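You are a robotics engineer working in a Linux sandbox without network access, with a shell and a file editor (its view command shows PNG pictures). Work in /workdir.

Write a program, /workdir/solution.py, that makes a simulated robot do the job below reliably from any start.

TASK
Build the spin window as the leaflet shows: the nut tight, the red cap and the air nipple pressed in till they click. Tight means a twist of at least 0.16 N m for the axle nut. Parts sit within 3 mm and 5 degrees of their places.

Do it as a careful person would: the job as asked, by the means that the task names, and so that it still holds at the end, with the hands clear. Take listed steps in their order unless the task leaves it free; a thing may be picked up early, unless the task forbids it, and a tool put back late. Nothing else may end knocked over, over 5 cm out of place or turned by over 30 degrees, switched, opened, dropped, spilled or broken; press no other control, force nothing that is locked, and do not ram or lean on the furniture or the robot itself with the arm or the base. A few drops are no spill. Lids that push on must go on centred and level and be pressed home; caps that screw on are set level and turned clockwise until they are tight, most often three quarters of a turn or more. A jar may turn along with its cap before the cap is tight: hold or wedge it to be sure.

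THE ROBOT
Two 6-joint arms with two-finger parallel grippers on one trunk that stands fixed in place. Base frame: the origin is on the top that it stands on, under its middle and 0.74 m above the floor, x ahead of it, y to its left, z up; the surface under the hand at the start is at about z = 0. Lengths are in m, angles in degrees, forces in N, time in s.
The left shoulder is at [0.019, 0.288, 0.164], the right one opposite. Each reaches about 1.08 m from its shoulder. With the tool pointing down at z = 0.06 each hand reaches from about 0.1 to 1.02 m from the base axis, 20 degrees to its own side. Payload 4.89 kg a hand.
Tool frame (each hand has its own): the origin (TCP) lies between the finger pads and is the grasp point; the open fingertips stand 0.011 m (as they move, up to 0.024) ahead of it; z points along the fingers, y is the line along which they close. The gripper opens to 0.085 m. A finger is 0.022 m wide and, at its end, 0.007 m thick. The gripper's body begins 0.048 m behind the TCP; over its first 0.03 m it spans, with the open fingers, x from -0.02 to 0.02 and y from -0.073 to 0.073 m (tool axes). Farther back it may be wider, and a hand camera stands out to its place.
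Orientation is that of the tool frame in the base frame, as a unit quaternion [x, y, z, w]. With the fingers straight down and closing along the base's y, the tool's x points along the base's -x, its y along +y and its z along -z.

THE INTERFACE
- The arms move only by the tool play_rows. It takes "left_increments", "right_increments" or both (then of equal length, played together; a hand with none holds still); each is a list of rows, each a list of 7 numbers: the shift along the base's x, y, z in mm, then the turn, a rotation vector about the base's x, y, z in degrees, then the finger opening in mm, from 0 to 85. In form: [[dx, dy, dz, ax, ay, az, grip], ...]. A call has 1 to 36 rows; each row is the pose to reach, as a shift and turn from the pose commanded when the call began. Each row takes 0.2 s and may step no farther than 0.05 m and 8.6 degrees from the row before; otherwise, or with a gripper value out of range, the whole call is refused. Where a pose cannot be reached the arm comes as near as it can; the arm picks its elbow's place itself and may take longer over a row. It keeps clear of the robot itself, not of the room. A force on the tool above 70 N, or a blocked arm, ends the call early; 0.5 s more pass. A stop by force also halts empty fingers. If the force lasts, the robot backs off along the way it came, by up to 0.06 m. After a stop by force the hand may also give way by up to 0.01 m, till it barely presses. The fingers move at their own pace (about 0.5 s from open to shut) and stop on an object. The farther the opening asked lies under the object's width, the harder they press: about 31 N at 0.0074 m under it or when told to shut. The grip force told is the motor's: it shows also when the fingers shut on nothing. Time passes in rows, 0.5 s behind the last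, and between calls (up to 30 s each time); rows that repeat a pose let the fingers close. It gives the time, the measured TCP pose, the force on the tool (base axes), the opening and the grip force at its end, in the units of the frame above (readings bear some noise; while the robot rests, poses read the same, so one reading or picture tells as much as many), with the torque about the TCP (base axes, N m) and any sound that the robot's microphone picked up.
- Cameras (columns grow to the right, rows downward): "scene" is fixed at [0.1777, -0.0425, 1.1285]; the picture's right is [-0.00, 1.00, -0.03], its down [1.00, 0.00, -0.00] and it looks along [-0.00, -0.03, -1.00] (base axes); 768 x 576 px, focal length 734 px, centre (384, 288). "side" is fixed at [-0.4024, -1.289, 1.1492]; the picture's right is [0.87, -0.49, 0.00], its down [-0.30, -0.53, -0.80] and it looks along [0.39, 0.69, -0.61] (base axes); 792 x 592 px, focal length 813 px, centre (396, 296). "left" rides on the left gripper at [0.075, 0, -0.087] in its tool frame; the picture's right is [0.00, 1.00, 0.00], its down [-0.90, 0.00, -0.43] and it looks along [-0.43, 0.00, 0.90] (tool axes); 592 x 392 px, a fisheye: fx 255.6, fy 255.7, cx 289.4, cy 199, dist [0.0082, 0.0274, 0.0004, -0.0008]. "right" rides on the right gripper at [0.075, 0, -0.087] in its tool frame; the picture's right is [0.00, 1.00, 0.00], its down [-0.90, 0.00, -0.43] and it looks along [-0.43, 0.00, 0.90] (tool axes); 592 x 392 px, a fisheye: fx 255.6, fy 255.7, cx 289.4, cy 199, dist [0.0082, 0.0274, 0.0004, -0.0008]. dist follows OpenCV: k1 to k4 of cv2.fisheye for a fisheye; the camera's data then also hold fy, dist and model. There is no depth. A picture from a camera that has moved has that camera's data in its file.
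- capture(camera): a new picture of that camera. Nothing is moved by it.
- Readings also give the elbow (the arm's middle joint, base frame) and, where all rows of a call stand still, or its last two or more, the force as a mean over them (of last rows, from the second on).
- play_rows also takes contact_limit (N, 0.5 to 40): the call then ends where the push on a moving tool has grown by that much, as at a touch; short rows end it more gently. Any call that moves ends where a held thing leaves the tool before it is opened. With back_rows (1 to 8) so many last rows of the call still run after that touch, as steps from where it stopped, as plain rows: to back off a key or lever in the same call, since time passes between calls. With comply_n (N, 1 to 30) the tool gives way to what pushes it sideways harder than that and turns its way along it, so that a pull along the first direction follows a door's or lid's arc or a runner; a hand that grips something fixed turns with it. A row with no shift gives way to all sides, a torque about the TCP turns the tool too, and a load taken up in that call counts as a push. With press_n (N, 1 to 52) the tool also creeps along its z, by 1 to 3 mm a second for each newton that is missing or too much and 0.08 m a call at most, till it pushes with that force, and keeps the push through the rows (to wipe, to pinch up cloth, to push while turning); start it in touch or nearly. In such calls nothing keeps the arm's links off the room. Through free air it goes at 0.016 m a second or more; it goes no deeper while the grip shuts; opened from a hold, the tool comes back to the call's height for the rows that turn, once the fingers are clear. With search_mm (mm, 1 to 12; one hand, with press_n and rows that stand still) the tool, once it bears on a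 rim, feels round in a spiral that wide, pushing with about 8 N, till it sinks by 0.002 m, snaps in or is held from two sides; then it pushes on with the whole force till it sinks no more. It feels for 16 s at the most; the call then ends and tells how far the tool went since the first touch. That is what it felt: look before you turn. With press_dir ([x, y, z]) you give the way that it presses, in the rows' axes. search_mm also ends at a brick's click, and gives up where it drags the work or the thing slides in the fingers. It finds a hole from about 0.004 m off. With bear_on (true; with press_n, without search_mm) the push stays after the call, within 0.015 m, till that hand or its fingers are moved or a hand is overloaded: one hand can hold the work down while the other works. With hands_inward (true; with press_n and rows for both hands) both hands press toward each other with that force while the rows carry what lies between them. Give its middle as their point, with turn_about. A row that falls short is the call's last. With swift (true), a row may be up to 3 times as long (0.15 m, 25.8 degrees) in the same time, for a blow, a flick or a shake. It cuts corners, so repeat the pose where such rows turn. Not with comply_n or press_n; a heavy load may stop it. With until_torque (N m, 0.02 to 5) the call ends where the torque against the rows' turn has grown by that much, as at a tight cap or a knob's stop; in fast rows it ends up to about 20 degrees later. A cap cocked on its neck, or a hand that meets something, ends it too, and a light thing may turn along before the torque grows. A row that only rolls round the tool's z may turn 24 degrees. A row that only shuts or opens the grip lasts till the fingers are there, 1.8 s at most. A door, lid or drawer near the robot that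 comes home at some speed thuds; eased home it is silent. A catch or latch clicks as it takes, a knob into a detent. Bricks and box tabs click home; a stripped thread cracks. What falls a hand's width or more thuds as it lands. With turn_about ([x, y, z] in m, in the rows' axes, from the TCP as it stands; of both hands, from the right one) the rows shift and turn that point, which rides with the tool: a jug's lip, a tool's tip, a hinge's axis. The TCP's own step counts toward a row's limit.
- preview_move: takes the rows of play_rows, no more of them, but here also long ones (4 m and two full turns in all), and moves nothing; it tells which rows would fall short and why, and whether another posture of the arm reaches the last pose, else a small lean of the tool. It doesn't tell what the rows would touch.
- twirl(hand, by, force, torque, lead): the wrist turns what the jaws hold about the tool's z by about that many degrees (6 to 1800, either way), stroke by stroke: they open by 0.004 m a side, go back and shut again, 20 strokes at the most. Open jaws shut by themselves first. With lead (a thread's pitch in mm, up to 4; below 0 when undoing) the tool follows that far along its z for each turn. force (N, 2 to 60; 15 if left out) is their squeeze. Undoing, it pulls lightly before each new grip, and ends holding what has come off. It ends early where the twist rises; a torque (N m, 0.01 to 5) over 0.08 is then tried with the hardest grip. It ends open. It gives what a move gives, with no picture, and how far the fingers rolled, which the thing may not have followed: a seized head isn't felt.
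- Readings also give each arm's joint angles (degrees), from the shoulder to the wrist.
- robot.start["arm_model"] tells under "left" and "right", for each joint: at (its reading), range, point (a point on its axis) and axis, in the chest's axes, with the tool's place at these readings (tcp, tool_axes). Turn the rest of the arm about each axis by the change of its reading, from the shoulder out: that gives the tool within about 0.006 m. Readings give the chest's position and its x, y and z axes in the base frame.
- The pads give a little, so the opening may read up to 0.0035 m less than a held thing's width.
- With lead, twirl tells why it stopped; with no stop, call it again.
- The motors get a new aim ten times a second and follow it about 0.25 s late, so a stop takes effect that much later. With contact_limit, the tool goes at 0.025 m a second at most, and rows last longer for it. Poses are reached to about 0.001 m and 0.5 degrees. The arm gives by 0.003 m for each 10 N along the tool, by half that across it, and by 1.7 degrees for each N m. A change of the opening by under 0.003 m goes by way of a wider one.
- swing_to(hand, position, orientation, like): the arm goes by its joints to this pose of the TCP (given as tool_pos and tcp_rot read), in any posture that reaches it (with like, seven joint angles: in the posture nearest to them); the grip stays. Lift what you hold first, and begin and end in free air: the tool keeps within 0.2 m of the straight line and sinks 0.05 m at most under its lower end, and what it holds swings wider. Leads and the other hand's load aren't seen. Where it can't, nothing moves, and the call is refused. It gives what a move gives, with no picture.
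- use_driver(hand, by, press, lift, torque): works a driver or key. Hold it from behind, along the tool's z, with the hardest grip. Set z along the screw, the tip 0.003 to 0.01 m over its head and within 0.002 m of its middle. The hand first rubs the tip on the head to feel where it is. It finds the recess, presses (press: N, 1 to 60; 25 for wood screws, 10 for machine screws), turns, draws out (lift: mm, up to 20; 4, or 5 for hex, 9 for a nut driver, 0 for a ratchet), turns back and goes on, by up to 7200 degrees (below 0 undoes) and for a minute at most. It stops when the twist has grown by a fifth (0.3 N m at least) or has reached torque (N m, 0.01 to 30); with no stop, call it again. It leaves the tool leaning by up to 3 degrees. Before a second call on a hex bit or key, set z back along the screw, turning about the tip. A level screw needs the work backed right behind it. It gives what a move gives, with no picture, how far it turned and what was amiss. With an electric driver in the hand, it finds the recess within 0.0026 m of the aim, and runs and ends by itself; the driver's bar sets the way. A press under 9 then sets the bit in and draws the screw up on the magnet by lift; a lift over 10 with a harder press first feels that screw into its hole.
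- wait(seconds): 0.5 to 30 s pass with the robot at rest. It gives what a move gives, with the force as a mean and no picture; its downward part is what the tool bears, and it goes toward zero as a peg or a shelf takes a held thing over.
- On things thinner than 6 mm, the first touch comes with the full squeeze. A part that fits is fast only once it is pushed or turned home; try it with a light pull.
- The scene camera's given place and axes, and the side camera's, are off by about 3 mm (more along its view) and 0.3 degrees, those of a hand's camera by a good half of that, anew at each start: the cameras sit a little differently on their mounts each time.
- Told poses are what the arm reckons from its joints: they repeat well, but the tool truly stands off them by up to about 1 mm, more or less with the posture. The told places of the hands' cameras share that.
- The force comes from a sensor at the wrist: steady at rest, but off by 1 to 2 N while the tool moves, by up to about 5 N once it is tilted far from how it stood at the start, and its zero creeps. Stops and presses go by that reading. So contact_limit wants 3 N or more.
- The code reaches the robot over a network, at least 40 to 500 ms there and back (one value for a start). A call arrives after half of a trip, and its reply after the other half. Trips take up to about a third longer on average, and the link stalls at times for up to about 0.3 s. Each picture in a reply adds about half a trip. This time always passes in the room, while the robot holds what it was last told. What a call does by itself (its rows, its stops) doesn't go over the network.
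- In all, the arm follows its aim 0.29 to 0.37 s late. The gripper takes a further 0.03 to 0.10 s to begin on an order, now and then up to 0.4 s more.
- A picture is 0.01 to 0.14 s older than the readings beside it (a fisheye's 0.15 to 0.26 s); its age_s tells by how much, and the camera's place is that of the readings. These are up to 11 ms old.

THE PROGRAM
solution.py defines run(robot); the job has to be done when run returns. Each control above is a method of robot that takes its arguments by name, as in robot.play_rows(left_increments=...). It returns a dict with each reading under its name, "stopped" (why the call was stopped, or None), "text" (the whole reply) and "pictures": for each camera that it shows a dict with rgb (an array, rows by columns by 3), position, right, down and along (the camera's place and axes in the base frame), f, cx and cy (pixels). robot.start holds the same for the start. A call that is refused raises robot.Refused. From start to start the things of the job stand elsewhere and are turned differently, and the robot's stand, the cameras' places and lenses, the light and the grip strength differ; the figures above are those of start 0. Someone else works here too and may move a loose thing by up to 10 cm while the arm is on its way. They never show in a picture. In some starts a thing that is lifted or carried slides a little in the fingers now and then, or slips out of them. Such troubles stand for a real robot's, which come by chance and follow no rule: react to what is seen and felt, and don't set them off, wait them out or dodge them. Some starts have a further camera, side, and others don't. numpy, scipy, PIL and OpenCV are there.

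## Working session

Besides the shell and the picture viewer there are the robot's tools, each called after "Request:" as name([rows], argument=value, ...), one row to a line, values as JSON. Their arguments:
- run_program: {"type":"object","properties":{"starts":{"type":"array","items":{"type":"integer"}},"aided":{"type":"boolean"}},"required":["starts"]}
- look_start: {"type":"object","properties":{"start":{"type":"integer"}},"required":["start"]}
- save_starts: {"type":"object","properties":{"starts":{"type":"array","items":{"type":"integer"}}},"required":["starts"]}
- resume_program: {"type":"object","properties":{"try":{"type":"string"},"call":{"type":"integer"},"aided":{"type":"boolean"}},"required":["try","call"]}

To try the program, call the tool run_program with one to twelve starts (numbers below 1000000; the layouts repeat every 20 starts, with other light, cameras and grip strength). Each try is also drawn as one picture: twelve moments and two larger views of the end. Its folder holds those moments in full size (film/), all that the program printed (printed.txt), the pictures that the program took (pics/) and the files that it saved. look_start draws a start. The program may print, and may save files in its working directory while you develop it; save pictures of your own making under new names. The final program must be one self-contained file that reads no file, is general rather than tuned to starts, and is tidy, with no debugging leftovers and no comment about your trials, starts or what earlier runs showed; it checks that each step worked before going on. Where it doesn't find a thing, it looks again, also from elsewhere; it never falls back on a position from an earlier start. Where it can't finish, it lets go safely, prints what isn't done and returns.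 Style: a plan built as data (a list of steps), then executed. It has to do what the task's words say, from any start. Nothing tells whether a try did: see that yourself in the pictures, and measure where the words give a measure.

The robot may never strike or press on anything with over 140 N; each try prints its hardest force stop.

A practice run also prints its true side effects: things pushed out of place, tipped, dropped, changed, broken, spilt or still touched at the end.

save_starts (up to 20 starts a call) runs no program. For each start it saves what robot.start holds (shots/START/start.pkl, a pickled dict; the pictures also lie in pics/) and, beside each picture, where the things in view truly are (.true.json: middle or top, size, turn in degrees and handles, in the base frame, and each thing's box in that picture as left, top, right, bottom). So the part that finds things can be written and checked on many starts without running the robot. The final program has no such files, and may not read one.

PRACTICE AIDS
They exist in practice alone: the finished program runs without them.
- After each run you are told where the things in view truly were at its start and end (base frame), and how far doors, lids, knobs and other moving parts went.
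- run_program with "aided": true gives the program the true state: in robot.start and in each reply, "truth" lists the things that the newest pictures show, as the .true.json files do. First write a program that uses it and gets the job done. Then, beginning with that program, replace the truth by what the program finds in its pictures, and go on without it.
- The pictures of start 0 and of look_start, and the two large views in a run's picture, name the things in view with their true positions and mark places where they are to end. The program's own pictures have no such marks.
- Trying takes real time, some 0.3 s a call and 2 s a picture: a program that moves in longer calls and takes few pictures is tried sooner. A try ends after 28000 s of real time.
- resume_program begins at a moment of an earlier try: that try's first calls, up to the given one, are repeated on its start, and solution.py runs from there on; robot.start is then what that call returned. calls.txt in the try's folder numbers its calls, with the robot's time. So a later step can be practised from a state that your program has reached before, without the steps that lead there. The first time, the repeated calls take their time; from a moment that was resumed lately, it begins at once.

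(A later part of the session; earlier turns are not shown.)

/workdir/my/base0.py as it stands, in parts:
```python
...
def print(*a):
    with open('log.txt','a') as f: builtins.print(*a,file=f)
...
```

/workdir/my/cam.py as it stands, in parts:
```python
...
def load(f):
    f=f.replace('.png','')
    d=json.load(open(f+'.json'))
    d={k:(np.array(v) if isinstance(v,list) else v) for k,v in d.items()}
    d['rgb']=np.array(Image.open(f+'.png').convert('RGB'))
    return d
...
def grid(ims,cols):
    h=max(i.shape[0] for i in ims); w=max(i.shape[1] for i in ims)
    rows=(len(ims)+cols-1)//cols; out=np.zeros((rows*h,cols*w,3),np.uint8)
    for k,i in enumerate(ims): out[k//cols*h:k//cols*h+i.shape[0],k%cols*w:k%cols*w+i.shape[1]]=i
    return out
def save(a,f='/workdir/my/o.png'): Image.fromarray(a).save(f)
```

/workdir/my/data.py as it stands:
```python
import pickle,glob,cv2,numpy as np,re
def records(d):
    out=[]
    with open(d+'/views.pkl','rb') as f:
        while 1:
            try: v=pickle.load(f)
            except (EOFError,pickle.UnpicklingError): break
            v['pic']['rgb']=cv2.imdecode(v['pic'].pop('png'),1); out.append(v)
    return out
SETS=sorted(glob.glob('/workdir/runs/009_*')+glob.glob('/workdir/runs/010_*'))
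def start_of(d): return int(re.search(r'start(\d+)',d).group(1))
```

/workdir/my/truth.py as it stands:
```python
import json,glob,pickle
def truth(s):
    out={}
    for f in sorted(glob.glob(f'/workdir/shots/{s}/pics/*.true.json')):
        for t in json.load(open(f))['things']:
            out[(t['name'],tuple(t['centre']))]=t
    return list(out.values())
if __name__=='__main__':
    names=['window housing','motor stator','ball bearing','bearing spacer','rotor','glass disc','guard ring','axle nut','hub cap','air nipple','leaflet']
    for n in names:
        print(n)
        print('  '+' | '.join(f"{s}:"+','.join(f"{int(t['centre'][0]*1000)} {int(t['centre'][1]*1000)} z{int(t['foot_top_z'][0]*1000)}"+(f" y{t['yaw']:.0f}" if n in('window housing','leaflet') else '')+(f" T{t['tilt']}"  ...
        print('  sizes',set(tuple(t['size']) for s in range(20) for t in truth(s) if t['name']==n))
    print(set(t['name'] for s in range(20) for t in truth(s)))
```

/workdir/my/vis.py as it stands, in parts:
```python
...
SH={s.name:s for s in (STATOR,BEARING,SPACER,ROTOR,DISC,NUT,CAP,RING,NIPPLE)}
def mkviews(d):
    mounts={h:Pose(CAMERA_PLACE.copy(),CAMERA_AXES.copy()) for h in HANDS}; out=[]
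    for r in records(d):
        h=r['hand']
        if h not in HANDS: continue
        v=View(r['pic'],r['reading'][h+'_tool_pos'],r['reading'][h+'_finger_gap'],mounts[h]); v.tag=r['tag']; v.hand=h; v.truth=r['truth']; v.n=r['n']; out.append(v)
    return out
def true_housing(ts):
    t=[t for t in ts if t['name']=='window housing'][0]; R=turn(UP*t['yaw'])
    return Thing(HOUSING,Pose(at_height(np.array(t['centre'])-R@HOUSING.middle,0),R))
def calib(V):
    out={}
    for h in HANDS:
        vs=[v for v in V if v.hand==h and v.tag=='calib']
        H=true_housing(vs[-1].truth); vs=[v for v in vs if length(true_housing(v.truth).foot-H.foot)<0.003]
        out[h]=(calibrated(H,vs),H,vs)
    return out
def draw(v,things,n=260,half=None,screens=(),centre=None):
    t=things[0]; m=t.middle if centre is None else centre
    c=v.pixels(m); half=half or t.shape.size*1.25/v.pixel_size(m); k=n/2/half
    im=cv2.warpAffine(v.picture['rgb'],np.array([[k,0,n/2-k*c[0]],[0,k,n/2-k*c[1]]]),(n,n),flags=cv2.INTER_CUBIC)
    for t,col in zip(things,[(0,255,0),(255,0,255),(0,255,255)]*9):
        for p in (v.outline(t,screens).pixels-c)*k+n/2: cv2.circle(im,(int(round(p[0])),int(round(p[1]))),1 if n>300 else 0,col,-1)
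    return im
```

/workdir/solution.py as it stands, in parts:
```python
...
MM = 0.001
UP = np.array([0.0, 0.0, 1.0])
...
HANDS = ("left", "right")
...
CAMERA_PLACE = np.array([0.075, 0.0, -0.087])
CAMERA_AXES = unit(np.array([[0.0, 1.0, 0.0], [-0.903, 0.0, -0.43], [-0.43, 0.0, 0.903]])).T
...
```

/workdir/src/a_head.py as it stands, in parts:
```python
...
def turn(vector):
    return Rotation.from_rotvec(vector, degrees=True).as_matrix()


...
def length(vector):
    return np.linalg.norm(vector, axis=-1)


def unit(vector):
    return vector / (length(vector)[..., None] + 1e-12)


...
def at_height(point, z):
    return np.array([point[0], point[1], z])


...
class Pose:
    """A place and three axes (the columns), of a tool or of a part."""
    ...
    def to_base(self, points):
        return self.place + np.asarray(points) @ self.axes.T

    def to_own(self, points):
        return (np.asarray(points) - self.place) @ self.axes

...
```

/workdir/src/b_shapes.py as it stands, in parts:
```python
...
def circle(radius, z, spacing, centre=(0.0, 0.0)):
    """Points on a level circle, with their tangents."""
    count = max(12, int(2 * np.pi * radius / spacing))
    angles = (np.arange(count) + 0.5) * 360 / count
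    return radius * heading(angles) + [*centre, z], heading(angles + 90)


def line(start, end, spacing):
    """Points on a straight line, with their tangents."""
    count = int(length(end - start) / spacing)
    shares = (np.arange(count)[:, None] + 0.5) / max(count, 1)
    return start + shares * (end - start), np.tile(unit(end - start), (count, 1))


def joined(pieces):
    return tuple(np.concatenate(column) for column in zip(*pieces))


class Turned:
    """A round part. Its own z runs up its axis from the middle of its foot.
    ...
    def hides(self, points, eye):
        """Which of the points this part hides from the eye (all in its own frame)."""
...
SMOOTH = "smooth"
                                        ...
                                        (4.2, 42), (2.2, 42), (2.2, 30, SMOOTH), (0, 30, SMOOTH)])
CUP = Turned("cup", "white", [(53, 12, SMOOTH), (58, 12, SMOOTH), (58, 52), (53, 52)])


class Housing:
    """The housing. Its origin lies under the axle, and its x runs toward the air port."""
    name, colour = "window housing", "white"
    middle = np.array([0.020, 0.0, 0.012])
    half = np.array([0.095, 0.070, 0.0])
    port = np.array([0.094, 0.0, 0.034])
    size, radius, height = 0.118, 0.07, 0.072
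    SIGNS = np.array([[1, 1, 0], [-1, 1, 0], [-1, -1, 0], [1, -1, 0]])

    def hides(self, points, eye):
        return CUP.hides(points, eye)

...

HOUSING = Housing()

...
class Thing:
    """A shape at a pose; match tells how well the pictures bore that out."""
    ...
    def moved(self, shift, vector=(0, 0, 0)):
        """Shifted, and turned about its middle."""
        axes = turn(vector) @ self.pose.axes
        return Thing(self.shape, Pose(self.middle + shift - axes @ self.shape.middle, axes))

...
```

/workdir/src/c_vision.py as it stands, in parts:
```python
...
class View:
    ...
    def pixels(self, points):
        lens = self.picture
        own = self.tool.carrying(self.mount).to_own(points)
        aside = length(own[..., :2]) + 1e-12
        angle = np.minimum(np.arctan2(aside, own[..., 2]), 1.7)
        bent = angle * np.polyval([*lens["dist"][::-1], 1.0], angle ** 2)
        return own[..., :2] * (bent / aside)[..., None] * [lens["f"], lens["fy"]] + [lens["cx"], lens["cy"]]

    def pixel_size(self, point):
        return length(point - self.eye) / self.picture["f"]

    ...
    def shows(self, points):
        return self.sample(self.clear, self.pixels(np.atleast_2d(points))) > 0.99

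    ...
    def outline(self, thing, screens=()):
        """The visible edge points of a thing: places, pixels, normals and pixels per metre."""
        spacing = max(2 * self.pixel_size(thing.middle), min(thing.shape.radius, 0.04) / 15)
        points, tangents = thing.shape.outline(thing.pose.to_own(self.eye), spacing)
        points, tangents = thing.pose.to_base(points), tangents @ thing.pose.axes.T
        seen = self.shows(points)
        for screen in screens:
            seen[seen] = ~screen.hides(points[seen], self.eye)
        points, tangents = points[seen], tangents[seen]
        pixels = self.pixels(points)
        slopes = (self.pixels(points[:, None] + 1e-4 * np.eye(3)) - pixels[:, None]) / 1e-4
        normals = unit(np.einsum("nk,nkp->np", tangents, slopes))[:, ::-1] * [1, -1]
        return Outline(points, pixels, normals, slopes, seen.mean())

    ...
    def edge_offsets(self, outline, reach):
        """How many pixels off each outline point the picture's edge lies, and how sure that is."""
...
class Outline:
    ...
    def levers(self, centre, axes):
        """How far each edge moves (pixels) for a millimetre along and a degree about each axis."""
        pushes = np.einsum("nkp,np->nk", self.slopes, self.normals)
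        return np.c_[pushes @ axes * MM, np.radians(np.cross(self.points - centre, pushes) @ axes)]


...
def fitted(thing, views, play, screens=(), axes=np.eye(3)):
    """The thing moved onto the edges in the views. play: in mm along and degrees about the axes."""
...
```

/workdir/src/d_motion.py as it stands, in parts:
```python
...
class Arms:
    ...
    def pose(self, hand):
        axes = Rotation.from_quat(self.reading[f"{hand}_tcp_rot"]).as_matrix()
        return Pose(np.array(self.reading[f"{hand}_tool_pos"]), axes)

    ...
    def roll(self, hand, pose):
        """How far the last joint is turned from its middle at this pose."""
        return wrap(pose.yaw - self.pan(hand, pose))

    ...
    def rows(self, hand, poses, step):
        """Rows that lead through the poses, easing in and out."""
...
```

View /workdir/my/o.png

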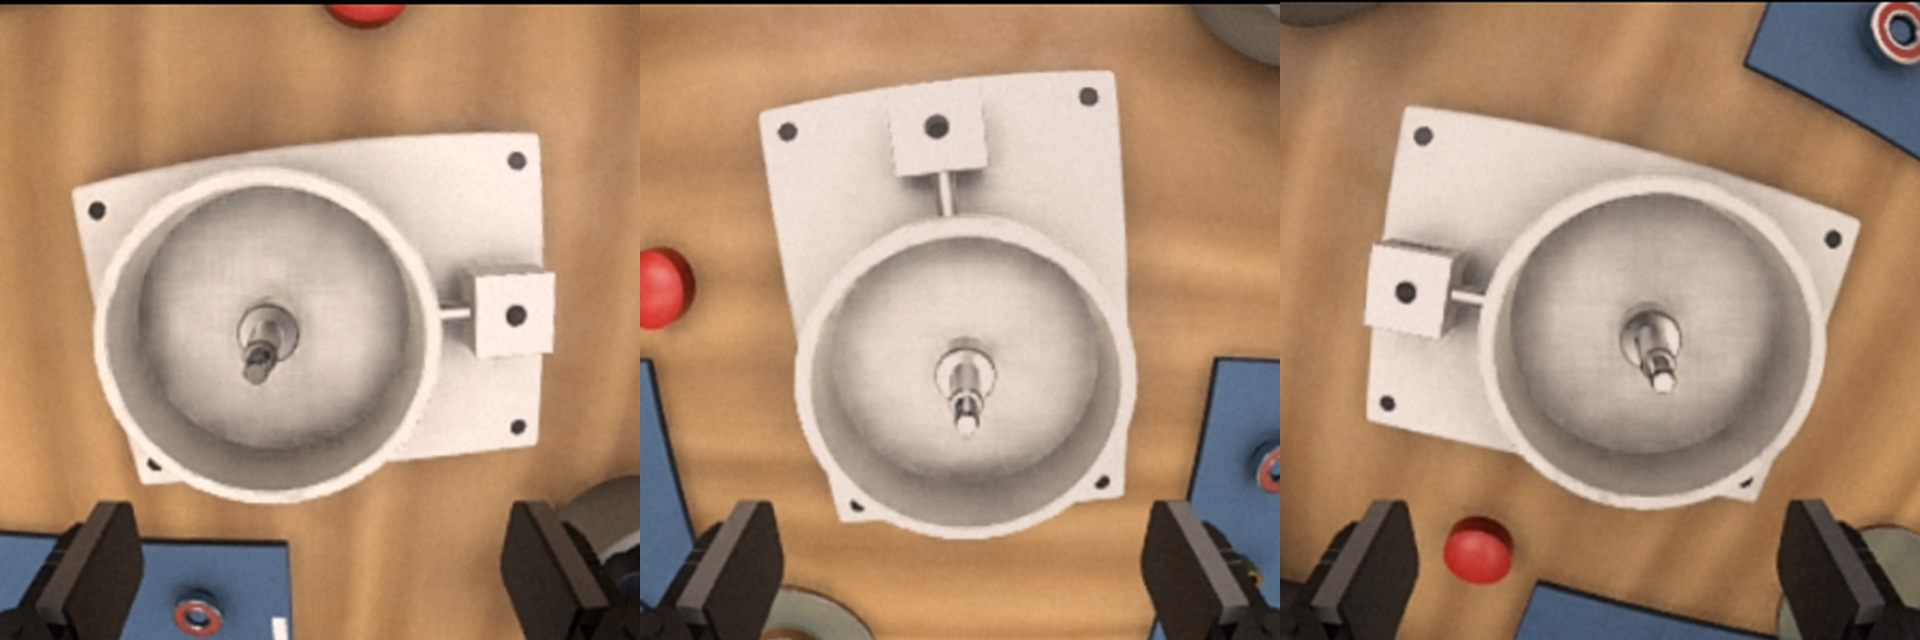

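```bash
cd /workdir && cat > my/t4.py <<'E'
from vis import *
import scipy.sparse as sp
P=dict(ri=53.,ro=59.,rz=52.,px=94.,pz=34.,pr=4.2,hx=84.,hy=58.,hz=12.,hr=4.,mx=20.,ex=95.,ey=70.,ez=12.,ez0=0.,br=12.,bz=28.,kx0=80.,kx1=108.,ky=16.)
def pieces(P,eye,spacing):
    p={k:v*MM for k,v in P.items()}
    out=[circle(p['ri'],p['rz'],2*spacing),circle(p['ro'],p['rz'],2*spacing),circle(p['pr'],p['pz'],spacing/2,(p['px'],0)),circle(p['br'],p['bz'],spacing)]
    S=Housing.SIGNS; m=np.array([p['mx'],0,p['ez']])
    for h in m+S*[p['hx'],p['hy'],0]: out.append(circle(p['hr'],p['hz'],spacing/2,h[:2]))
    c=m+S*[p['ex'],p['ey'],0]
    for a,b in zip(c,np.roll(c,-1,0)):
        facing=np.cross(b-a,UP)@(eye-a)>0; drop=UP*(p['ez']-p['ez0'])*facing
        out.append(line(a-drop,b-drop,4*spacing))
    c=np.array([(p['kx0']+p['kx1'])/2,0,p['pz']])+S*[(p['kx1']-p['kx0'])/2,p['ky'],0]
    for a,b in zip(c,np.roll(c,-1,0)): out.append(line(a,b,2*spacing))
    ids=np.concatenate([np.full(len(o[0]),k) for k,o in enumerate(out)])
    return (*joined(out),ids)
G=[]
for d in SETS:
    V=mkviews(d); C=calib(V)
    for h in HANDS:
        H,T,vs=C[h]
        vs=vs+[v for v in V if v.hand==h and v.tag=='survey' and v.shows(H.middle)[0] and any(t['name']=='window housing' for t in v.truth) and length(true_housing(v.truth).foot-T.foot)<0.002]
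        for v in vs: v.picture={k:x for k,x in v.picture.items() if k!='rgb'}
        G.append([H,T,vs,np.r_[np.zeros(6),(vs[0].mount.place-CAMERA_PLACE)/MM,Rotation.from_matrix(vs[0].mount.axes@CAMERA_AXES.T).as_rotvec(degrees=True)]])
K=list(P); n=len(K)
for it,reach in enumerate((5,4,3,2,2,1.5,1.5,1.5)):
    N=n+12*len(G); A=np.zeros((N,N)); b=np.zeros(N); res=[]
    for g,(H,T,vs,gone) in enumerate(G):
        idx=np.r_[np.arange(n),n+12*g+np.arange(12)]
        for v in vs:
            eye=H.pose.to_own(v.eye); sp_=0.00201234
            pts,tan,ids=pieces(P,eye,sp_)
            D=np.stack([(pieces({**P,k:P[k]+1e-5},eye,sp_)[0]-pts)/1e-5 for k in K],1)@H.pose.axes.T
            CUPx=Turned('c','w',[(P['ri'],12),(P['ro'],12),(P['ro'],P['rz']),(P['ri'],P['rz'])])
            s=~CUPx.hides(pts,eye); pts=H.pose.to_base(pts); s&=v.shows(pts); pts,tan,D,ids=pts[s],tan[s]@H.pose.axes.T,D[s],ids[s]
            px=v.pixels(pts); slopes=(v.pixels(pts[:,None]+1e-4*np.eye(3))-px[:,None])/1e-4
            nr=unit(np.einsum("nk,nkp->np",tan,slopes))[:,::-1]*[1,-1]
            o=Outline(pts,px,nr,slopes,1); off,sure=v.edge_offsets(o,reach)
            push=np.einsum("nkp,np->nk",slopes,nr)
            L=np.c_[np.einsum('nk,njk->nj',push,D),o.levers(H.middle,np.eye(3)),-o.levers(v.eye,v.tool.axes)]
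            w=sure/(1+(off/(reach/2.2))**2)**2
            A[np.ix_(idx,idx)]+=(L.T*w)@L; b[idx]+=(L.T*w)@off; res.append(np.c_[ids,off,sure,w])
        st=1/np.square((*ON_BENCH,2,2,2,.3,.3,.3)); st[6:]*=3
        A[idx[n:],idx[n:]]+=st; b[idx[n:]]-=st*gone
    A[np.arange(n),np.arange(n)]+=0.01
    x=np.linalg.solve(A,b)
    for k,s in zip(K,x): P[k]+=s
    for g,e in enumerate(G):
        s=x[n+12*g:n+12*g+12]; e[3]+=s; e[0]=e[0].moved(s[:3]*MM,s[3:6]); m=e[2][0].mount
        m.place,m.axes=m.place+s[6:9]*MM,turn(s[9:])@m.axes
    print({k:round(float(v),2) for k,v in P.items()})
res=np.vstack(res)
for k in range(16):
    r=res[res[:,0]==k]; print(k,len(r),'sure %.2f'%r[:,2].mean(),'rms %.2f'%np.sqrt(np.average(r[:,1]**2,weights=r[:,2])))
M=np.array([e[3][6:] for e in G]); print(M.mean(0),M.std(0))
print(np.array([(e[0].foot-e[1].foot)[:2]*1000 for e in G]).reshape(-1,4))
E
cd my && time python t4.py
```

```text
{'ri': 53.39, 'ro': 58.69, 'rz': 53.26, 'px': 94.42, 'pz': 33.5, 'pr': 3.96, 'hx': 84.21, 'hy': 58.14, 'hz': 12.23, 'hr': 3.56, 'mx': 20.14, 'ex': 94.78, 'ey': 69.82, 'ez': 11.28, 'ez0': 3.43, 'br': 11.68, 'bz': 28.6, 'kx0': 78.91, 'kx1': 110.17, 'ky': 15.9}
{'ri': 53.48, 'ro': 58.55, 'rz': 53.73, 'px': 94.31, 'pz': 33.45, 'pr': 3.95, 'hx': 84.09, 'hy': 58.06, 'hz': 12.36, 'hr': 3.5, 'mx': 20.1, 'ex': 94.58, 'ey': 69.63, 'ez': 11.11, 'ez0': 5.76, 'br': 11.5, 'bz': 28.77, 'kx0': 78.45, 'kx1': 110.25, 'ky': 15.82}
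{'ri': 53.54, 'ro': 58.69, 'rz': 53.83, 'px': 94.14, 'pz': 33.61, 'pr': 3.96, 'hx': 83.99, 'hy': 58.0, 'hz': 12.46, 'hr': 3.49, 'mx': 20.05, 'ex': 94.47, 'ey': 69.52, 'ez': 11.14, 'ez0': 7.76, 'br': 11.38, 'bz': 28.94, 'kx0': 78.23, 'kx1': 110.07, 'ky': 15.78}
{'ri': 53.66, 'ro': 58.92, 'rz': 53.59, 'px': 94.04, 'pz': 33.65, 'pr': 3.96, 'hx': 83.97, 'hy': 57.98, 'hz': 12.4, 'hr': 3.5, 'mx': 20.01, 'ex': 94.48, 'ey': 69.52, 'ez': 11.0, 'ez0': 9.47, 'br': 11.29, 'bz': 29.1, 'kx0': 78.14, 'kx1': 109.96, 'ky': 15.76}
{'ri': 53.86, 'ro': 59.2, 'rz': 53.24, 'px': 93.99, 'pz': 33.67, 'pr': 3.96, 'hx': 83.97, 'hy': 57.98, 'hz': 12.36, 'hr': 3.5, 'mx': 19.99, 'ex': 94.47, 'ey': 69.52, 'ez': 10.96, 'ez0': 9.94, 'br': 11.22, 'bz': 29.21, 'kx0': 78.08, 'kx1': 109.9, 'ky': 15.74}
{'ri': 54.08, 'ro': 59.49, 'rz': 52.77, 'px': 93.99, 'pz': 33.64, 'pr': 3.96, 'hx': 83.98, 'hy': 57.99, 'hz': 12.29, 'hr': 3.51, 'mx': 19.98, 'ex': 94.48, 'ey': 69.53, 'ez': 10.88, 'ez0': 10.01, 'br': 11.15, 'bz': 29.3, 'kx0': 78.07, 'kx1': 109.89, 'ky': 15.74}
{'ri': 54.46, 'ro': 59.95, 'rz': 52.01, 'px': 93.99, 'pz': 33.62, 'pr': 3.96, 'hx': 83.98, 'hy': 58.0, 'hz': 12.24, 'hr': 3.51, 'mx': 19.99, 'ex': 94.5, 'ey': 69.53, 'ez': 10.83, 'ez0': 10.01, 'br': 11.08, 'bz': 29.31, 'kx0': 78.08, 'kx1': 109.89, 'ky': 15.73}
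{'ri': 54.96, 'ro': 60.51, 'rz': 51.02, 'px': 94.02, 'pz': 33.58, 'pr': 3.96, 'hx': 84.0, 'hy': 58.01, 'hz': 12.2, 'hr': 3.51, 'mx': 20.0, 'ex': 94.53, 'ey': 69.55, 'ez': 10.76, 'ez0': 10.02, 'br': 11.02, 'bz': 29.26, 'kx0': 78.1, 'kx1': 109.92, 'ky': 15.74}
0 10564 sure 0.74 rms 0.87
1 11492 sure 0.58 rms 0.79
2 2982 sure 0.99 rms 0.29
3 4520 sure 0.70 rms 0.78
4 2652 sure 0.98 rms 0.28
5 2194 sure 0.96 rms 0.31
6 2374 sure 0.95 rms 0.30
7 2613 sure 0.98 rms 0.28
8 2280 sure 0.99 rms 0.28
9 1622 sure 0.99 rms 0.30
10 2331 sure 0.99 rms 0.30
11 2122 sure 0.83 rms 0.32
12 877 sure 0.75 rms 0.41
13 887 sure 0.93 rms 0.32
14 869 sure 0.71 rms 0.48
15 855 sure 0.96 rms 0.29
[-0.23 -0.11 -0.02 -0.03 -0.1  -0.06] [1.36 1.12 1.33 0.12 0.12 0.15]
[[-1.28 -0.35 -0.74 -0.1 ]
 [-0.66  0.01 -1.04 -0.59]
 [ 0.36  0.03  0.04  0.02]
 [-0.78 -0.05 -0.1  -0.43]
 [ 1.18  0.11 -0.2   1.28]
 [-0.4  -0.5   0.16  0.02]
 [-0.72  0.6  -0.12  0.1 ]
 [-0.22  0.42  0.09  0.7 ]
 [-0.25 -0.22  0.25 -0.31]
 [ 1.43  0.3   0.44 -0.09]
 [-0.42 -0.35 -0.68 -0.43]
 [-0.49  0.96 -0.48  0.24]]
real	0m28.777s
user	0m24.399s
sys	0m1.331s
```

```bash
cd /workdir/my && sed -i 's/^P=dict.*/P=dict(ri=56.5,ro=62.,rz=48.,px=94.,pz=34.,pr=4.,hx=84.,hy=58.,hz=12.,hr=3.5,mx=20.,ex=94.5,ey=69.5,ez=11.,ez0=10.,br=11.,bz=29.,kx0=78.,kx1=110.,ky=16.)/; s/(5,4,3,2,2,1.5,1.5,1.5)/(5,4,3,3,2,2,2,1.5,1.5,1.5,1.5)/' t4.py && time python t4.py | tail -n 33
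```

```text
{'ri': 56.0, 'ro': 61.83, 'rz': 48.91, 'px': 94.09, 'pz': 33.53, 'pr': 3.96, 'hx': 84.02, 'hy': 58.02, 'hz': 12.15, 'hr': 3.51, 'mx': 20.04, 'ex': 94.56, 'ey': 69.57, 'ez': 10.69, 'ez0': 10.06, 'br': 10.92, 'bz': 28.95, 'kx0': 78.16, 'kx1': 109.98, 'ky': 15.74}
{'ri': 56.01, 'ro': 61.84, 'rz': 48.91, 'px': 94.09, 'pz': 33.53, 'pr': 3.96, 'hx': 84.02, 'hy': 58.02, 'hz': 12.15, 'hr': 3.51, 'mx': 20.05, 'ex': 94.56, 'ey': 69.57, 'ez': 10.69, 'ez0': 10.05, 'br': 10.86, 'bz': 28.89, 'kx0': 78.16, 'kx1': 109.99, 'ky': 15.74}
{'ri': 56.01, 'ro': 61.85, 'rz': 48.9, 'px': 94.09, 'pz': 33.53, 'pr': 3.96, 'hx': 84.02, 'hy': 58.02, 'hz': 12.14, 'hr': 3.51, 'mx': 20.05, 'ex': 94.55, 'ey': 69.57, 'ez': 10.68, 'ez0': 10.05, 'br': 10.81, 'bz': 28.8, 'kx0': 78.16, 'kx1': 109.98, 'ky': 15.73}
{'ri': 56.01, 'ro': 61.85, 'rz': 48.89, 'px': 94.09, 'pz': 33.53, 'pr': 3.96, 'hx': 84.02, 'hy': 58.02, 'hz': 12.14, 'hr': 3.51, 'mx': 20.05, 'ex': 94.56, 'ey': 69.57, 'ez': 10.68, 'ez0': 10.04, 'br': 10.76, 'bz': 28.7, 'kx0': 78.16, 'kx1': 109.98, 'ky': 15.73}
0 10878 sure 0.95 rms 0.44
1 11909 sure 0.77 rms 0.59
2 2984 sure 0.99 rms 0.28
3 4389 sure 0.67 rms 0.74
4 2652 sure 0.98 rms 0.28
5 2199 sure 0.95 rms 0.30
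6 2369 sure 0.95 rms 0.30
7 2612 sure 0.98 rms 0.28
8 2260 sure 1.00 rms 0.28
9 1598 sure 1.00 rms 0.29
10 2297 sure 0.99 rms 0.27
11 2122 sure 0.83 rms 0.32
12 877 sure 0.75 rms 0.40
13 887 sure 0.93 rms 0.31
14 870 sure 0.71 rms 0.48
15 855 sure 0.96 rms 0.29
[-0.26 -0.07 -0.02 -0.03 -0.09 -0.06] [1.32 1.13 1.34 0.12 0.12 0.15]
[[-1.26 -0.31 -0.72 -0.05]
 [-0.69  0.05 -1.09 -0.57]
 [ 0.41  0.02  0.08  0.01]
 [-0.62  0.03 -0.04 -0.44]
 [ 1.11  0.1  -0.23  1.25]
 [-0.34 -0.57  0.16 -0.05]
 [-0.77  0.63 -0.12  0.13]
 [-0.24  0.44  0.06  0.7 ]
 [-0.22 -0.16  0.19 -0.18]
 [ 1.38  0.27  0.45 -0.17]
 [-0.36 -0.36 -0.61 -0.43]
 [-0.43  0.89 -0.41  0.17]]
real	0m30.008s
user	0m28.851s
sys	0m0.807s
```

```bash
cd /workdir && python - <<'E'
import re
s=open('src/b_shapes.py').read()
s=s.replace('[(53, 12, SMOOTH), (58, 12, SMOOTH), (58, 52), (53, 52)]','[(56, 12, SMOOTH), (61.9, 12, SMOOTH), (61.9, 48.9), (56, 48.9)]')
a=s.index('class Housing:'); b=s.index('HOUSING = Housing()')
s=s[:a]+'''def rectangle(middle, half):
    return middle + np.array([[1, 1, 0], [-1, 1, 0], [-1, -1, 0], [1, -1, 0]]) * [*half, 0]


class Housing:
    """The housing. Its origin lies under the axle, and its x runs toward the air port."""
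    name, colour = "window housing", "white"
    middle = np.array([0.020, 0.0, 0.0105])
    port = np.array([0.094, 0.0, 0.0336])
    plate = rectangle(middle, (0.0945, 0.0695))
    holes = rectangle(at_height(middle, 0.0121), (0.084, 0.058))
    block = rectangle(port, (0.0159, 0.0158))
    size, radius, height = 0.118, 0.07, 0.072

    def hides(self, points, eye):
        rise = (self.port[2] - points[:, 2:]) / (eye[2] - points[:, 2:])
        behind_block = (abs(points + rise * (eye - points) - self.port) < 0.0165).all(1) & (rise[:, 0] > 0.01)
        return CUP.hides(points, eye) | behind_block

    def outline(self, eye, spacing):
        pieces = [circle(radius, z, 2 * spacing) for radius, z in CUP.edges]
        pieces.append(circle(0.004, self.port[2], spacing / 2, self.port[:2]))
        pieces += [circle(0.0035, hole[2], spacing / 2, hole[:2]) for hole in self.holes]
        for corners in (self.plate, self.block):
            pieces += [line(start, end, 3 * spacing) for start, end in zip(corners, np.roll(corners, -1, 0))]
        points, tangents = joined(pieces)
        seen = ~self.hides(points, eye)
        return points[seen], tangents[seen]

    def surface(self, eye):
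        steps = np.linspace(-0.9, 0.9, 15)
        return self.middle + np.stack(np.meshgrid(steps, steps, 0), -1).reshape(-1, 3) * (self.plate[0] - self.middle)


'''+s[b:]
open('src/b_shapes.py','w').write(s)
E
cd my && cat > t5.py <<'E'
from vis import *
R=[]
for d in SETS:
    V=mkviews(d); C=calib(V)
    for h in HANDS:
        H,T,vs=C[h]; m=vs[0].mount
        print(start_of(d),h[0],'%.2f'%H.match,(H.foot-T.foot)[:2]*1000,'mount',(m.place-CAMERA_PLACE)*1000,Rotation.from_matrix(m.axes@CAMERA_AXES.T).as_rotvec(degrees=True),'single',np.ravel([(fitted(H,[v],ON_BENCH).foot-H.foot)[:2]*1000 for v in vs]))
        for v in vs:
            o=v.outline(H); off,sure=v.edge_offsets(o,2); own=H.pose.to_own(o.points); r=length(own[:,:2]); eye=H.pose.to_own(v.eye)
            rad=unit(own*[1,1,0]); push=np.einsum("nkp,np->nk",o.slopes,o.normals)
            lv=np.sum(push*(rad@H.pose.axes.T),1)*MM
            face=np.sum(unit(eye-own)*rad,1)
            s=(abs(own[:,2]-0.0489)<1e-4)&(sure>.9)
            R.append(np.c_[r*1000,np.degrees(np.arctan2(own[:,1],own[:,0])),face,off/lv][s])
R=np.vstack(R)
for r0 in (56,61.9):
    r=R[abs(R[:,0]-r0)<.5]
    print(r0,'by facing',[(round(f,1),round(float(np.median(r[abs(r[:,2]-f)<.05,3])),2),round(float(np.std(r[abs(r[:,2]-f)<.05,3])),2)) for f in np.arange(-.6,.61,.1).tolist() if (abs(r[:,2]-f)<.05).sum()>10])
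    print([ (k,round(abs(np.mean(r[:,3]*np.exp(1j*k*np.radians(r[:,1])))).item(),2)) for k in (1,2,3,4,12,16,20,24,28,32,36,40,48)])
E
python t5.py
```

```text
26 l 0.86 [-1.23 -0.42] mount [ 1.73 -3.21  0.63] [-0.1  -0.05  0.07] single [ 0.   -0.03 -0.01  0.04 -0.01 -0.03]
26 r 0.86 [-0.78 -0.03] mount [-1.39  0.14  0.04] [-0.01 -0.18 -0.  ] single [-0.07 -0.09  0.14  0.04 -0.1   0.05]
38 l 0.87 [-0.69  0.08] mount [-0.64  1.09 -0.01] [ 0.    0.15 -0.  ] single [ 0.05  0.06  0.02 -0.13 -0.1   0.07]
38 r 0.86 [-1.1  -0.42] mount [ 1.64  0.32 -1.41] [-0.01  0.   -0.01] single [ 0.02  0.03 -0.05 -0.01  0.03 -0.02]
20 l 0.87 [ 0.42 -0.11] mount [-1.56 -1.38  2.94] [ 0.09 -0.13  0.02] single [-0.02  0.02  0.07  0.01 -0.03 -0.04]
20 r 0.87 [ 0.03 -0.  ] mount [-0.23  1.74 -1.52] [-0.16 -0.12 -0.04] single [-0.    0.02 -0.03 -0.03  0.02  0.02]
21 l 0.71 [-0.69  0.05] mount [-0.67  0.49  0.36] [ 0.06 -0.31 -0.02] single [-0.01  0.1   0.07 -0.05 -0.14 -0.03]
21 r 0.86 [-0.09 -0.38] mount [-0.89  0.42 -0.74] [-0.12 -0.31 -0.02] single [ 0.09  0.06 -0.22 -0.05  0.14 -0.04]
22 l 0.86 [1.1  0.19] mount [1.42 0.03 1.  ] [-0.01  0.09 -0.  ] single [ 0.05 -0.02 -0.03 -0.03  0.01  0.05]
22 r 0.85 [-0.23  1.32] mount [0.92 1.42 0.21] [-0.15  0.1  -0.02] single [-0.08 -0.05  0.14 -0.   -0.07  0.04]
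24 l 0.85 [-0.33 -0.6 ] mount [ 2.15  0.14 -1.37] [-0.06  0.02 -0.01] single [-0.01 -0.02  0.    0.04  0.02 -0.02]
24 r 0.83 [ 0.1  -0.04] mount [-1.83 -0.11  0.1 ] [-0.01 -0.13  0.02] single [-0.04  0.01  0.15 -0.13 -0.02  0.09]
25 l 0.84 [-0.72  0.63] mount [-1.1   1.1   2.35] [-0.05 -0.09 -0.03] single [ 0.12  0.06 -0.11 -0.17 -0.05  0.12]
25 r 0.81 [-0.19  0.12] mount [-1.69  0.12  2.97] [-0.14 -0.01 -0.  ] single [-0.03  0.01  0.07 -0.1  -0.    0.04]
27 l 0.83 [-0.19  0.47] mount [-1.55 -1.2  -0.38] [0.04 0.04 0.03] single [-0.01  0.    0.04  0.04 -0.01 -0.05]
27 r 0.83 [0.06 0.77] mount [ 1.03 -0.02  0.08] [ 0.11 -0.14  0.01] single [-0.02 -0.06  0.08  0.08 -0.07 -0.01]
28 l 0.87 [-0.12 -0.21] mount [-1.69  0.82 -0.06] [-0.14 -0.04 -0.01] single [ 0.03  0.04 -0.03 -0.04 -0.03  0.06]
28 r 0.87 [ 0.13 -0.12] mount [ 0.39 -1.65 -0.83] [-0.18 -0.21  0.03] single [ 0.01  0.1  -0.14 -0.09  0.15 -0.02]
30 l 0.87 [1.38 0.29] mount [-0.79  1.27 -1.6 ] [-0.04 -0.03 -0.03] single [ 0.05 -0.06 -0.15  0.01  0.06  0.05]
30 r 0.83 [ 0.42 -0.14] mount [-1.33  0.02 -0.13] [ 0.24 -0.02  0.02] single [-0.03  0.07 -0.07 -0.14  0.07  0.06]
32 l 0.84 [-0.38 -0.41] mount [-0.66 -1.68  1.  ] [ 0.08 -0.1   0.04] single [ 0.04 -0.   -0.03 -0.08 -0.01  0.03]
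32 r 0.85 [-0.7  -0.45] mount [ 0.35 -0.85  0.85] [-0.   -0.14  0.02] single [-0.    0.01 -0.02 -0.04  0.03  0.01]
33 l 0.83 [-0.44  0.84] mount [-1.53  0.44 -0.69] [-0.02 -0.1  -0.01] single [ 0.04  0.04  0.01 -0.12 -0.04  0.02]
33 r 0.85 [-0.49  0.18] mount [-0.57  0.46 -2.56] [ 0.07 -0.03 -0.02] single [-0.03  0.06 -0.05 -0.15  0.08  0.06]
56 by facing [(-0.6, -0.03, 0.42), (-0.5, 0.04, 0.38), (-0.4, 0.05, 0.36), (-0.3, 0.06, 0.34), (-0.2, 0.06, 0.36), (-0.1, 0.04, 0.35), (-0.0, -0.16, 0.36), (0.1, -0.02, 0.23), (0.2, 0.28, 0.28)]
[(1, 0.02), (2, 0.01), (3, 0.01), (4, 0.01), (12, 0.0), (16, 0.0), (20, 0.0), (24, 0.01), (28, 0.0), (32, 0.0), (36, 0.0), (40, 0.0), (48, 0.01)]
61.9 by facing [(-0.6, -0.09, 0.28), (-0.5, -0.09, 0.28), (-0.4, -0.09, 0.35), (-0.3, -0.1, 0.53), (-0.2, -0.43, 0.61), (-0.1, -0.76, 0.56), (-0.0, -0.2, 0.57), (0.1, 0.01, 0.55), (0.2, -0.12, 0.27)]
[(1, 0.01), (2, 0.01), (3, 0.02), (4, 0.0), (12, 0.01), (16, 0.01), (20, 0.0), (24, 0.0), (28, 0.01), (32, 0.01), (36, 0.0), (40, 0.01), (48, 0.0)]
```

```bash
cd /workdir/my && cat > mkcache.py <<'E'
from vis import *
out={}
for d in SETS:
    V=mkviews(d); C=calib(V)
    out[d]={h:(C[h][2][0].mount.place,C[h][2][0].mount.axes) for h in HANDS}
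pickle.dump(out,open('mounts.pkl','wb'))
E
python mkcache.py; cat >> vis.py <<'E'
def cviews(d):
    V=mkviews(d); M=pickle.load(open('/workdir/my/mounts.pkl','rb'))[d]
    for v in V: v.mount.place,v.mount.axes=M[v.hand]
    return V
def true_thing(t):
    s=SH[t['name']]; T=Thing(s,Pose(np.array(t['centre'])-s.middle,np.eye(3))); T.t=t; return T
def nearest_true(v,name):
    ts=[t for t in v.truth if t['name']==name]
    return true_thing(min(ts,key=lambda t:length(np.array(t['centre'])-v.tool.place))) if ts else None
def crop(v,m,size,n=260):
    c=v.pixels(m); half=size/v.pixel_size(m); k=n/2/half
    return cv2.warpAffine(v.picture['rgb'],np.array([[k,0,n/2-k*c[0]],[0,k,n/2-k*c[1]]]),(n,n),flags=cv2.INTER_CUBIC)
E
cat > t6.py <<'E'
from vis import *
names=sys.argv[1].split(','); rows={n:[] for n in names}
for d in SETS[2:]:
    V=cviews(d)
    for n in names:
        vs=[v for v in V if v.tag[2:]==n]
        if len(vs)<2 or len(rows[n])>=6: continue
        T=nearest_true(vs[1],n)
        if T is None or T.t['tilt']: continue
        T=fitted(T,vs,(2,2,.3,.1,.1,.01))
        rows[n]+=[crop(vs[1],T.middle,T.shape.size*1.25,320),draw(vs[1],[T],320),draw(vs[0],[T],320)]
save(grid([i for n in names for i in rows[n]],6))
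E
python t6.py "motor stator,ball bearing,bearing spacer,rotor"
```

```text
(no output)
```

View /workdir/my/o.png

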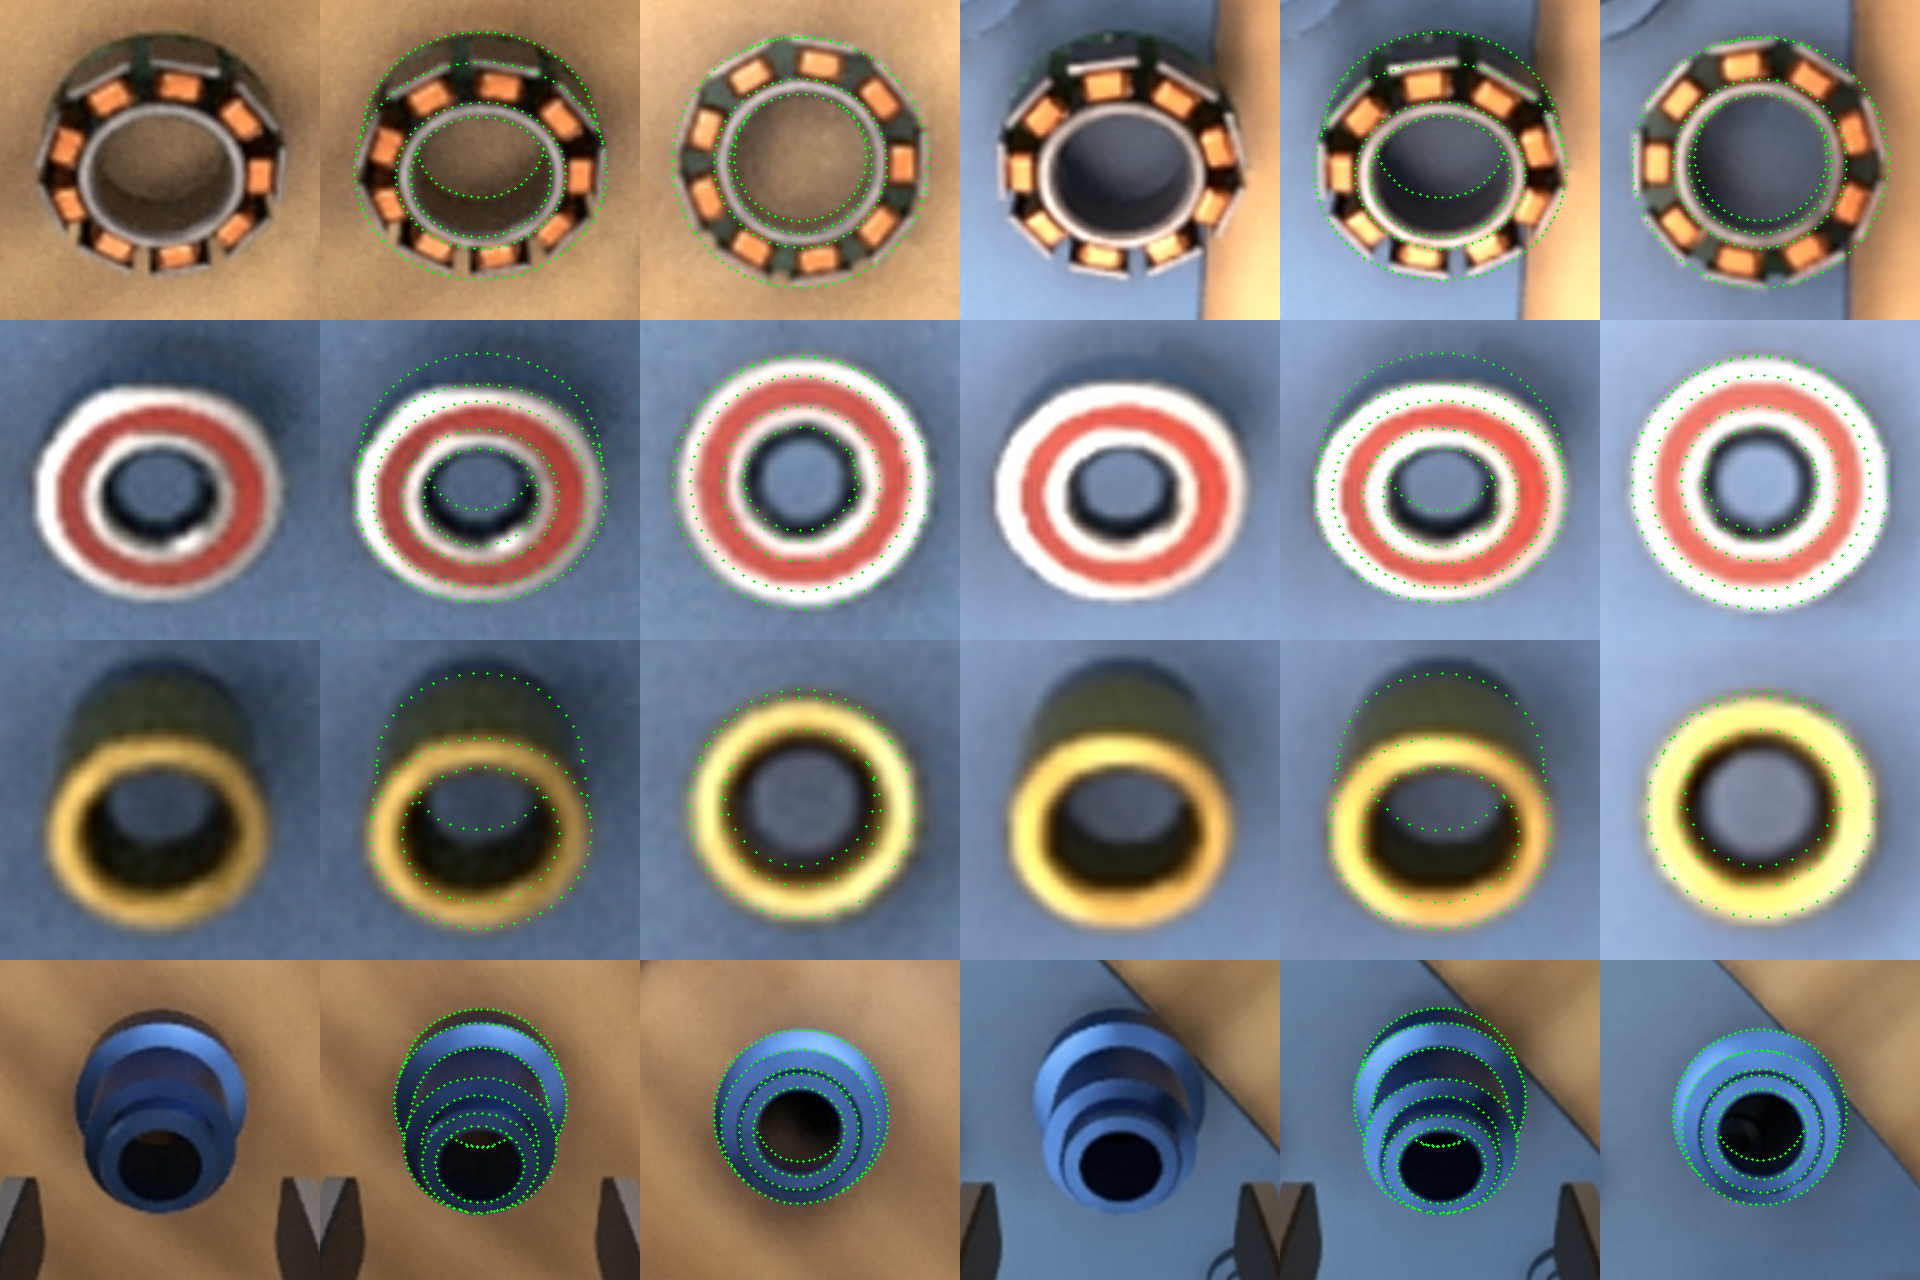

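```bash
cd /workdir/my && python t6.py "glass disc,axle nut,hub cap,guard ring,air nipple"
```

```text
(no output)
```

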